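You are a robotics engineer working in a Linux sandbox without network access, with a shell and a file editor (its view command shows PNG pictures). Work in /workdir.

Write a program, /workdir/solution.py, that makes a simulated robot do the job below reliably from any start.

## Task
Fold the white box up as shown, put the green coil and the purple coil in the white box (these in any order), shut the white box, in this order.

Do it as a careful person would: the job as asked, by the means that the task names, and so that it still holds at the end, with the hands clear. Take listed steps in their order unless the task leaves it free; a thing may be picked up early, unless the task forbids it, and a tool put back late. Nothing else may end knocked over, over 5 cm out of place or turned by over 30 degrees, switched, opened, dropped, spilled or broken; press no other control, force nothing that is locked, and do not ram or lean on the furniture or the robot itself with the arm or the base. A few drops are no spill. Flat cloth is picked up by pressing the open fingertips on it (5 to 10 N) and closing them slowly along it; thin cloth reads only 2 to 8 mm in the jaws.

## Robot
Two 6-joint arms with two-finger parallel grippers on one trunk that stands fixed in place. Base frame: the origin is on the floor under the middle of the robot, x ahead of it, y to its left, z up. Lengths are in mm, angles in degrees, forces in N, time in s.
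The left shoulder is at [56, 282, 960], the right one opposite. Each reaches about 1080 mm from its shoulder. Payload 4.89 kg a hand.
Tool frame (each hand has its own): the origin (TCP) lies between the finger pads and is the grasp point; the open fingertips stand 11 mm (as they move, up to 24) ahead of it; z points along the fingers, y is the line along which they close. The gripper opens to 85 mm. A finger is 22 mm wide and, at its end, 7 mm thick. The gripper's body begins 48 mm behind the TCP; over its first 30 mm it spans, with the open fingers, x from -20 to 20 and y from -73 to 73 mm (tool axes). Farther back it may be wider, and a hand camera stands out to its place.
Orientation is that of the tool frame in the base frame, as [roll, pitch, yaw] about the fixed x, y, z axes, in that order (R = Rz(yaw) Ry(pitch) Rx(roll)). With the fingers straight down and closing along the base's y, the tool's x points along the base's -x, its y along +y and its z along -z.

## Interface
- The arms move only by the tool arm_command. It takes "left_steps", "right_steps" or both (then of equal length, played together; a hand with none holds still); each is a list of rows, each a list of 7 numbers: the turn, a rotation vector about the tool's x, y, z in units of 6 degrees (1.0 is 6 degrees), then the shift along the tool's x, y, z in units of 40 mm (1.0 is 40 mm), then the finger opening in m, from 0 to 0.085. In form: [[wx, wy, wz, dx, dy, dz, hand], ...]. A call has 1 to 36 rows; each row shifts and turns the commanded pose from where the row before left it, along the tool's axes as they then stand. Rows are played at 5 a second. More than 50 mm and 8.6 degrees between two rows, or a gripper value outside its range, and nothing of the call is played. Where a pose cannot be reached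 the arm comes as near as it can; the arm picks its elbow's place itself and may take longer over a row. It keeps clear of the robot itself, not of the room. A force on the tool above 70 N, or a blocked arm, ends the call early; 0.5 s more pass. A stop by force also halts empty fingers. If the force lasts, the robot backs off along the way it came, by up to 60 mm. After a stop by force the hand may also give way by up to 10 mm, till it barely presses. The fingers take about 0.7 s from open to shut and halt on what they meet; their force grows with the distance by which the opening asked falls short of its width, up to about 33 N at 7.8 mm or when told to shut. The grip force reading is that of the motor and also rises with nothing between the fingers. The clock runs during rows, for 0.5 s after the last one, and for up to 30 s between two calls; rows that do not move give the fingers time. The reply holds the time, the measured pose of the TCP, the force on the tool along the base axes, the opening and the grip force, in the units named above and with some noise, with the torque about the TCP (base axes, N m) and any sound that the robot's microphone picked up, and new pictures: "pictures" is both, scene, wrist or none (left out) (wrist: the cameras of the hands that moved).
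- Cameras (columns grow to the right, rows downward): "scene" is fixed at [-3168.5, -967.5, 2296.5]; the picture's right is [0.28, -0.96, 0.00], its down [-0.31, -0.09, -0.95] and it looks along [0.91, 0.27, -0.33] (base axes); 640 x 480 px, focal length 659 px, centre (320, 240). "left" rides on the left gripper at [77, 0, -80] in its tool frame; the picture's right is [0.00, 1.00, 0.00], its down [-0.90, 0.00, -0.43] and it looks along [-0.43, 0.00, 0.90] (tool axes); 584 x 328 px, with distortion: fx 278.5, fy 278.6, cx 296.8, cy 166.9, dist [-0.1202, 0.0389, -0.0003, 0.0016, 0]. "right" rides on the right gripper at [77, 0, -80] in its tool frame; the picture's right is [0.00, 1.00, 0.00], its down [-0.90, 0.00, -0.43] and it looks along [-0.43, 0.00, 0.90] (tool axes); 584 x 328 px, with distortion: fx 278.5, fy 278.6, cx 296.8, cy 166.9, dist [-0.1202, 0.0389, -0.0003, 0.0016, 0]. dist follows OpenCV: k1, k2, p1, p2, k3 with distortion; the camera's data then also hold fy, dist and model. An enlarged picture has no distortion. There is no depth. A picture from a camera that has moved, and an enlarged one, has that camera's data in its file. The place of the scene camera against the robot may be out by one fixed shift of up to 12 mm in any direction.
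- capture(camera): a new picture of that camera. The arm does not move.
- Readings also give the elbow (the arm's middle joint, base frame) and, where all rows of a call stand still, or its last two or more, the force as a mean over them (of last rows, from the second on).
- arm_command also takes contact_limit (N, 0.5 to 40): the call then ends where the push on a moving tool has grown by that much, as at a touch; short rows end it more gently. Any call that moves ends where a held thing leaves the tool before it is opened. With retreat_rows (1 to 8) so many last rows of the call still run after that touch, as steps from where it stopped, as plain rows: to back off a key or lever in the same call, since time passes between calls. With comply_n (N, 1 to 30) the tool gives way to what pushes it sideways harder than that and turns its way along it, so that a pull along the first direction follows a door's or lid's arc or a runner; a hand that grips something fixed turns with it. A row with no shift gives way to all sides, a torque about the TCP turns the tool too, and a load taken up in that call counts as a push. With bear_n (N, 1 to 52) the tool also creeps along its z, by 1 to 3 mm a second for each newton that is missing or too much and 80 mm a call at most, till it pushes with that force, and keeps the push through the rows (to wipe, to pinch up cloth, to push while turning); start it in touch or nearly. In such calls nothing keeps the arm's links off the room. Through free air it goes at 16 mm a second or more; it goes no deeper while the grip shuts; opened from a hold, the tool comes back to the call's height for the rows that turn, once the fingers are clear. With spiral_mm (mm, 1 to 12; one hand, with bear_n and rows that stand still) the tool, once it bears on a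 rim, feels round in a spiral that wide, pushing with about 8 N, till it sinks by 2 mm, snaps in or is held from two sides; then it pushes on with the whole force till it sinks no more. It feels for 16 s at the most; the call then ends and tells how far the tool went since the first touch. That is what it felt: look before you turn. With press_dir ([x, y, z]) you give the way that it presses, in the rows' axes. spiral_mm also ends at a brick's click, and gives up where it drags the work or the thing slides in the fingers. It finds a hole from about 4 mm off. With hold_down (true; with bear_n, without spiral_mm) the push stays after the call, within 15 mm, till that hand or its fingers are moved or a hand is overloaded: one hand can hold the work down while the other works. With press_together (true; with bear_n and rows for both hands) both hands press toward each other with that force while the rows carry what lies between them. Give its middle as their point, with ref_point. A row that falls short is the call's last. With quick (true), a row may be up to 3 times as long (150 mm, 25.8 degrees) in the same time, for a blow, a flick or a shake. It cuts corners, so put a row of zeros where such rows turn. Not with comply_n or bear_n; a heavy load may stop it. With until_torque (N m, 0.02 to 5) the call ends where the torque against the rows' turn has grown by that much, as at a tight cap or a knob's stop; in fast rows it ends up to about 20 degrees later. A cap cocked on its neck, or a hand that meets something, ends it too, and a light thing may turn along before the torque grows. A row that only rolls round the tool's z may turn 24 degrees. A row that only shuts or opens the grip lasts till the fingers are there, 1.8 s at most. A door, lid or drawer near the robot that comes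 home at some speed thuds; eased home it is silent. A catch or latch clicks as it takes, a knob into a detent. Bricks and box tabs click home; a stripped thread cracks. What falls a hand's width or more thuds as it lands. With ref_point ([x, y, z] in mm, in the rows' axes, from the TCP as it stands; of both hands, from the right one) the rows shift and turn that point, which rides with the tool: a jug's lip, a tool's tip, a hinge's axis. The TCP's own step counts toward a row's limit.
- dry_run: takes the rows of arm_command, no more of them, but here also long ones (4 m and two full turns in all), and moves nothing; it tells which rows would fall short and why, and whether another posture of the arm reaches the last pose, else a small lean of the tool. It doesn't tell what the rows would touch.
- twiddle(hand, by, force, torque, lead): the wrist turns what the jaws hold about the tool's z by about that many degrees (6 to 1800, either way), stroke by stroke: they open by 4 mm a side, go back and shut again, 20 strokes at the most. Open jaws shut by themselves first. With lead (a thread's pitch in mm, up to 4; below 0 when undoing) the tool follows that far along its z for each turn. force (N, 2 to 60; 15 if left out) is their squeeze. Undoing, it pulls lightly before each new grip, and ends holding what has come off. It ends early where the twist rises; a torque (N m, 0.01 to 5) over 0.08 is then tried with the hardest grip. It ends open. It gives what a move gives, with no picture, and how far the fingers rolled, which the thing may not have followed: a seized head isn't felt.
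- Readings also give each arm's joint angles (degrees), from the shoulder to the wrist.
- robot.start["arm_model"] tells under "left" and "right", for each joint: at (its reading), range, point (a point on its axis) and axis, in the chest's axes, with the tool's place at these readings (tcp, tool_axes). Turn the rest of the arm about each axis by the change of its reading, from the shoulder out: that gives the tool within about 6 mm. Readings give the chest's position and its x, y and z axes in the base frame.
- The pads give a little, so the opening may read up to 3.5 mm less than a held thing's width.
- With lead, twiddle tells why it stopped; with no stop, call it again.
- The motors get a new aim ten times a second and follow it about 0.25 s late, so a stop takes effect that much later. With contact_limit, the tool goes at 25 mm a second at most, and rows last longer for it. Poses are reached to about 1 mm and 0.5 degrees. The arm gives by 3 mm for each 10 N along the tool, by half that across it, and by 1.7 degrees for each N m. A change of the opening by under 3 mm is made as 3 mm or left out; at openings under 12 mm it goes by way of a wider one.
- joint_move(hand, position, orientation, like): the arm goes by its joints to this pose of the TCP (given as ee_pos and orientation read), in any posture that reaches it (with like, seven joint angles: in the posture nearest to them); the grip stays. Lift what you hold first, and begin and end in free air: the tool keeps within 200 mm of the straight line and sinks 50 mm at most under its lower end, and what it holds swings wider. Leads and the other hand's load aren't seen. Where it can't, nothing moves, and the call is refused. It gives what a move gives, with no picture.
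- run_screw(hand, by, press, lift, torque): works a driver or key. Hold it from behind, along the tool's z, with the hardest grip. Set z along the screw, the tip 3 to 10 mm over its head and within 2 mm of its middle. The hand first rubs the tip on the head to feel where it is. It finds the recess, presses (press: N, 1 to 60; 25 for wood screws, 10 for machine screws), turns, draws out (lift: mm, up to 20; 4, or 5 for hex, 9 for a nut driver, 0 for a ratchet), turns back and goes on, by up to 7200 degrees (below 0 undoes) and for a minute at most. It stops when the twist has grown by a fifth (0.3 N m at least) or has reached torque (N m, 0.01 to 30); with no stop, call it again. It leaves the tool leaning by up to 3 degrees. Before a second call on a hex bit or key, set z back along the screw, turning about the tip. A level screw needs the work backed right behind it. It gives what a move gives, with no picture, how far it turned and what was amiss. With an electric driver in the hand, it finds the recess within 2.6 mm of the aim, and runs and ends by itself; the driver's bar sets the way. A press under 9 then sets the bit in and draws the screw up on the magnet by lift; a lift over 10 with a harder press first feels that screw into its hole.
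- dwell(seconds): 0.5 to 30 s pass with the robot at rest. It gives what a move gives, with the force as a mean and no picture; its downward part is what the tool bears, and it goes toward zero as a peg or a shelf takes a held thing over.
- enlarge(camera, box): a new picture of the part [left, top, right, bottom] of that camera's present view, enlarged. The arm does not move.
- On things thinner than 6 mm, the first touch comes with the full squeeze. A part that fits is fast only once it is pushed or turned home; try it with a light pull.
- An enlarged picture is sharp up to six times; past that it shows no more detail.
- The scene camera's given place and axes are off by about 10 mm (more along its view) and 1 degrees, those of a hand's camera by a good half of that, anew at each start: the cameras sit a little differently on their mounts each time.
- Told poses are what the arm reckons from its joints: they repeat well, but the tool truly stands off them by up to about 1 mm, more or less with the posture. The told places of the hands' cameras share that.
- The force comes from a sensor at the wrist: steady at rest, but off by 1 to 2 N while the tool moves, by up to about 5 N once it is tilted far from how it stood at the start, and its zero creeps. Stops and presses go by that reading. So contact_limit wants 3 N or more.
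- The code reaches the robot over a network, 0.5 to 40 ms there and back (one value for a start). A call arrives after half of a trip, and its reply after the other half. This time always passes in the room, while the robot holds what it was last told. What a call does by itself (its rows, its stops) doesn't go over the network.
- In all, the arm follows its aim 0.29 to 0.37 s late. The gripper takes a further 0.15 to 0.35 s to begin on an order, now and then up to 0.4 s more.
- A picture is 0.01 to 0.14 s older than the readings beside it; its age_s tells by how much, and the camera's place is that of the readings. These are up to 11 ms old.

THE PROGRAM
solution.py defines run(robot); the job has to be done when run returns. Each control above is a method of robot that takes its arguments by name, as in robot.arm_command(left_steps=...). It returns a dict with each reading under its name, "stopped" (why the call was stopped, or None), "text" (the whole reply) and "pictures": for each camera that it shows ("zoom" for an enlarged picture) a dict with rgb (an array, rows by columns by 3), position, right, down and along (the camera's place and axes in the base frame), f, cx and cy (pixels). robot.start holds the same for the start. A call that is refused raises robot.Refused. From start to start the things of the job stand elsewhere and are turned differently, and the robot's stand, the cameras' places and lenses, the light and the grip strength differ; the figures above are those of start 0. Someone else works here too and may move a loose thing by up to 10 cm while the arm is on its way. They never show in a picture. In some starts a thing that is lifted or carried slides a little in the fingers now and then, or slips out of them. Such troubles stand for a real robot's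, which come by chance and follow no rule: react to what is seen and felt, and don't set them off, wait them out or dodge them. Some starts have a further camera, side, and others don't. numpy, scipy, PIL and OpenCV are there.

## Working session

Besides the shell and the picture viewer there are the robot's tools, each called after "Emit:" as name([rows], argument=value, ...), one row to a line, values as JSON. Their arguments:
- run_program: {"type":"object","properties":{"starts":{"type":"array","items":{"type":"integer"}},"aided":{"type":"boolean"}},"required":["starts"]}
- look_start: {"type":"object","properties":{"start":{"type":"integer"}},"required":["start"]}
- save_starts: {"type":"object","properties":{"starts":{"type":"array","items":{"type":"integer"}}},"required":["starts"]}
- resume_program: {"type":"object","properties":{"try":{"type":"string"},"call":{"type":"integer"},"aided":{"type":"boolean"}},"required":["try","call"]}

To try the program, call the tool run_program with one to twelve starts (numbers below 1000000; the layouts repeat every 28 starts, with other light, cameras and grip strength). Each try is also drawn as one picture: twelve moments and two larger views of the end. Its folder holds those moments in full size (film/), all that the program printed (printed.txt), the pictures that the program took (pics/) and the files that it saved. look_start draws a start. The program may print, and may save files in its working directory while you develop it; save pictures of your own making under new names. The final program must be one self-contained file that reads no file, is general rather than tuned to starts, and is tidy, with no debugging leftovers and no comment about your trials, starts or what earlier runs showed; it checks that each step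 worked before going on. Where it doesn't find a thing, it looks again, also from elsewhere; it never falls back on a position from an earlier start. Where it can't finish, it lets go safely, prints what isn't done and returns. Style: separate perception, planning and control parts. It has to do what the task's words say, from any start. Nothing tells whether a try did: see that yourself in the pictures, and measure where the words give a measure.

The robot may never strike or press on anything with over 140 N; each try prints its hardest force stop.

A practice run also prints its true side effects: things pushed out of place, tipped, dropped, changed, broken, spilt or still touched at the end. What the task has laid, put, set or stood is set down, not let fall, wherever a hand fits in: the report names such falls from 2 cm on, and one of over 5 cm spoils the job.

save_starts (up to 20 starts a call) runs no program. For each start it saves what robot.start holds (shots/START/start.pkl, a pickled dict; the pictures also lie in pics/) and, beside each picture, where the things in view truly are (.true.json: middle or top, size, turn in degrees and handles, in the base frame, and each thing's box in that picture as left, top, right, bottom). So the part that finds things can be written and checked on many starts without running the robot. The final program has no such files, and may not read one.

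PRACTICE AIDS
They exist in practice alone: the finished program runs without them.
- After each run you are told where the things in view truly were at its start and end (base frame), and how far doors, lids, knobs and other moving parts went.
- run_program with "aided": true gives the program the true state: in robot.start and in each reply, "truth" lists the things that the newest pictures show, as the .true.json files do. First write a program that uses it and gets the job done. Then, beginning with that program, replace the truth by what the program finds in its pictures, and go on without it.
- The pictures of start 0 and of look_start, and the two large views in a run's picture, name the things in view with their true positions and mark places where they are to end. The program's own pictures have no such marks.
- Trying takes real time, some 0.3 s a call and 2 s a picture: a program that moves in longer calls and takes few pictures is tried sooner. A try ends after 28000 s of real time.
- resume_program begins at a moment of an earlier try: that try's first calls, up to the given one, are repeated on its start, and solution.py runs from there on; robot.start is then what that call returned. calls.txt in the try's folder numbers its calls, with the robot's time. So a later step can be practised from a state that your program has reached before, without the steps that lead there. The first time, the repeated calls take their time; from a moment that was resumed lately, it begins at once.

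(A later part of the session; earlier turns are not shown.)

View /workdir/pics/a.png

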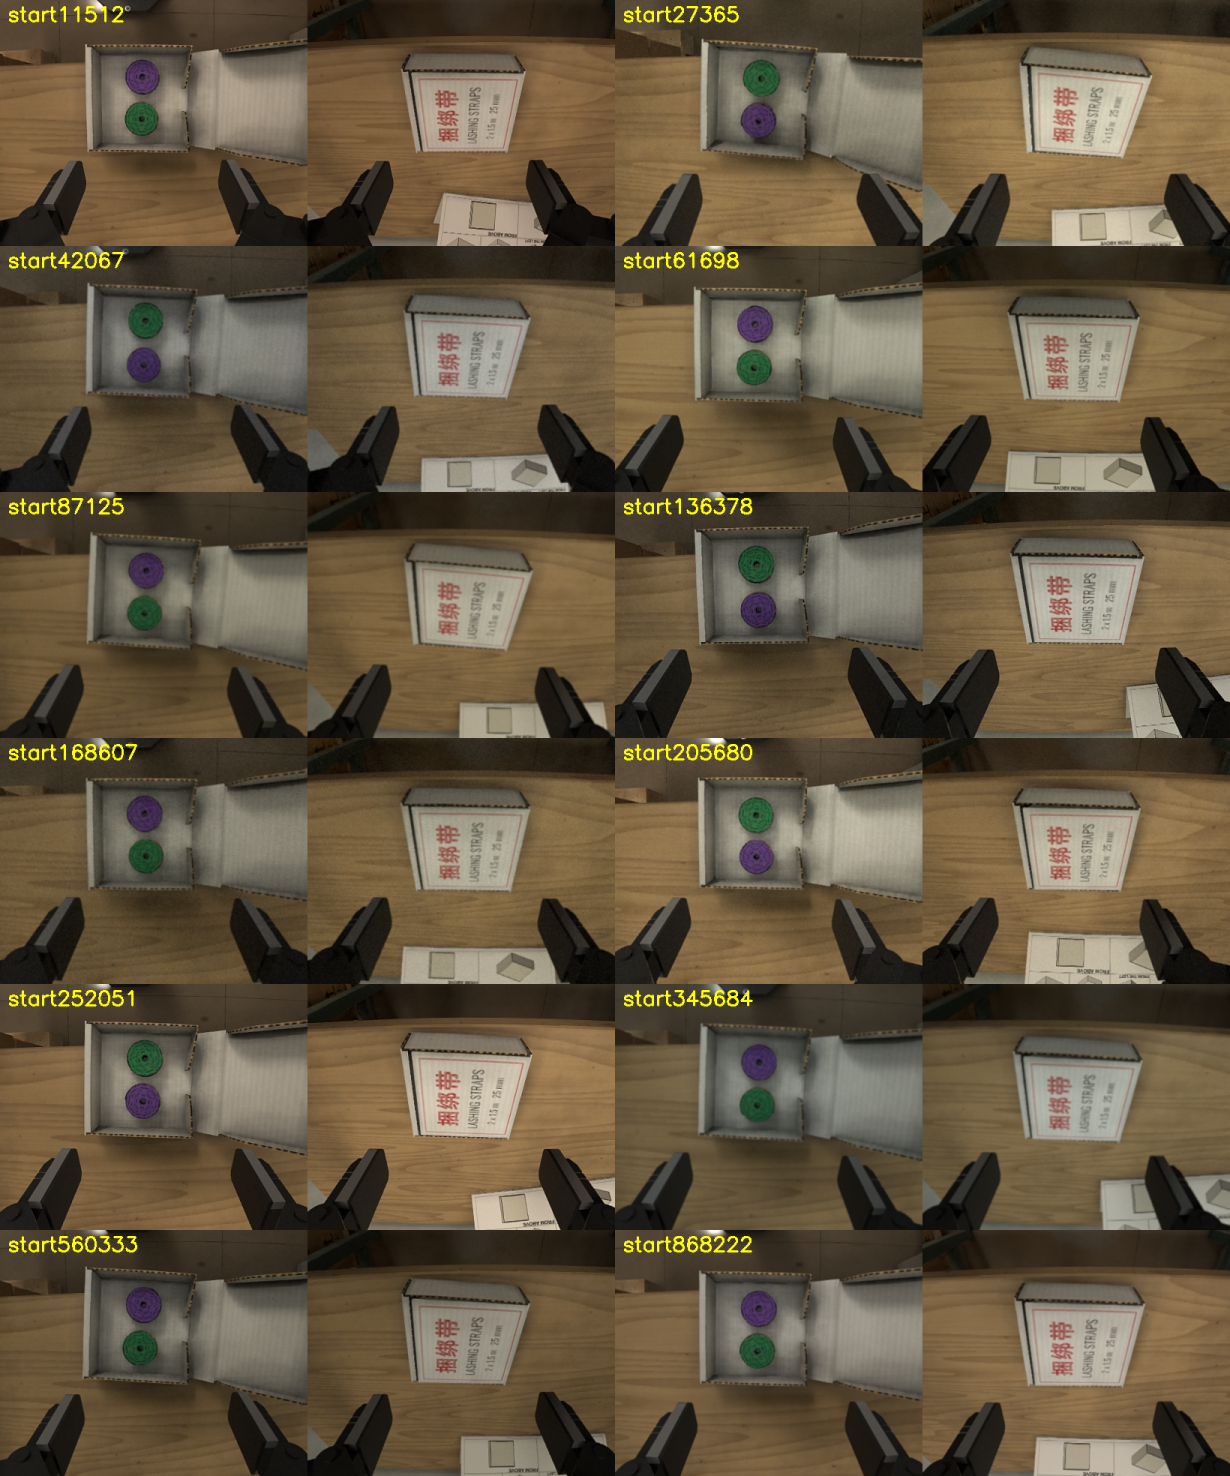

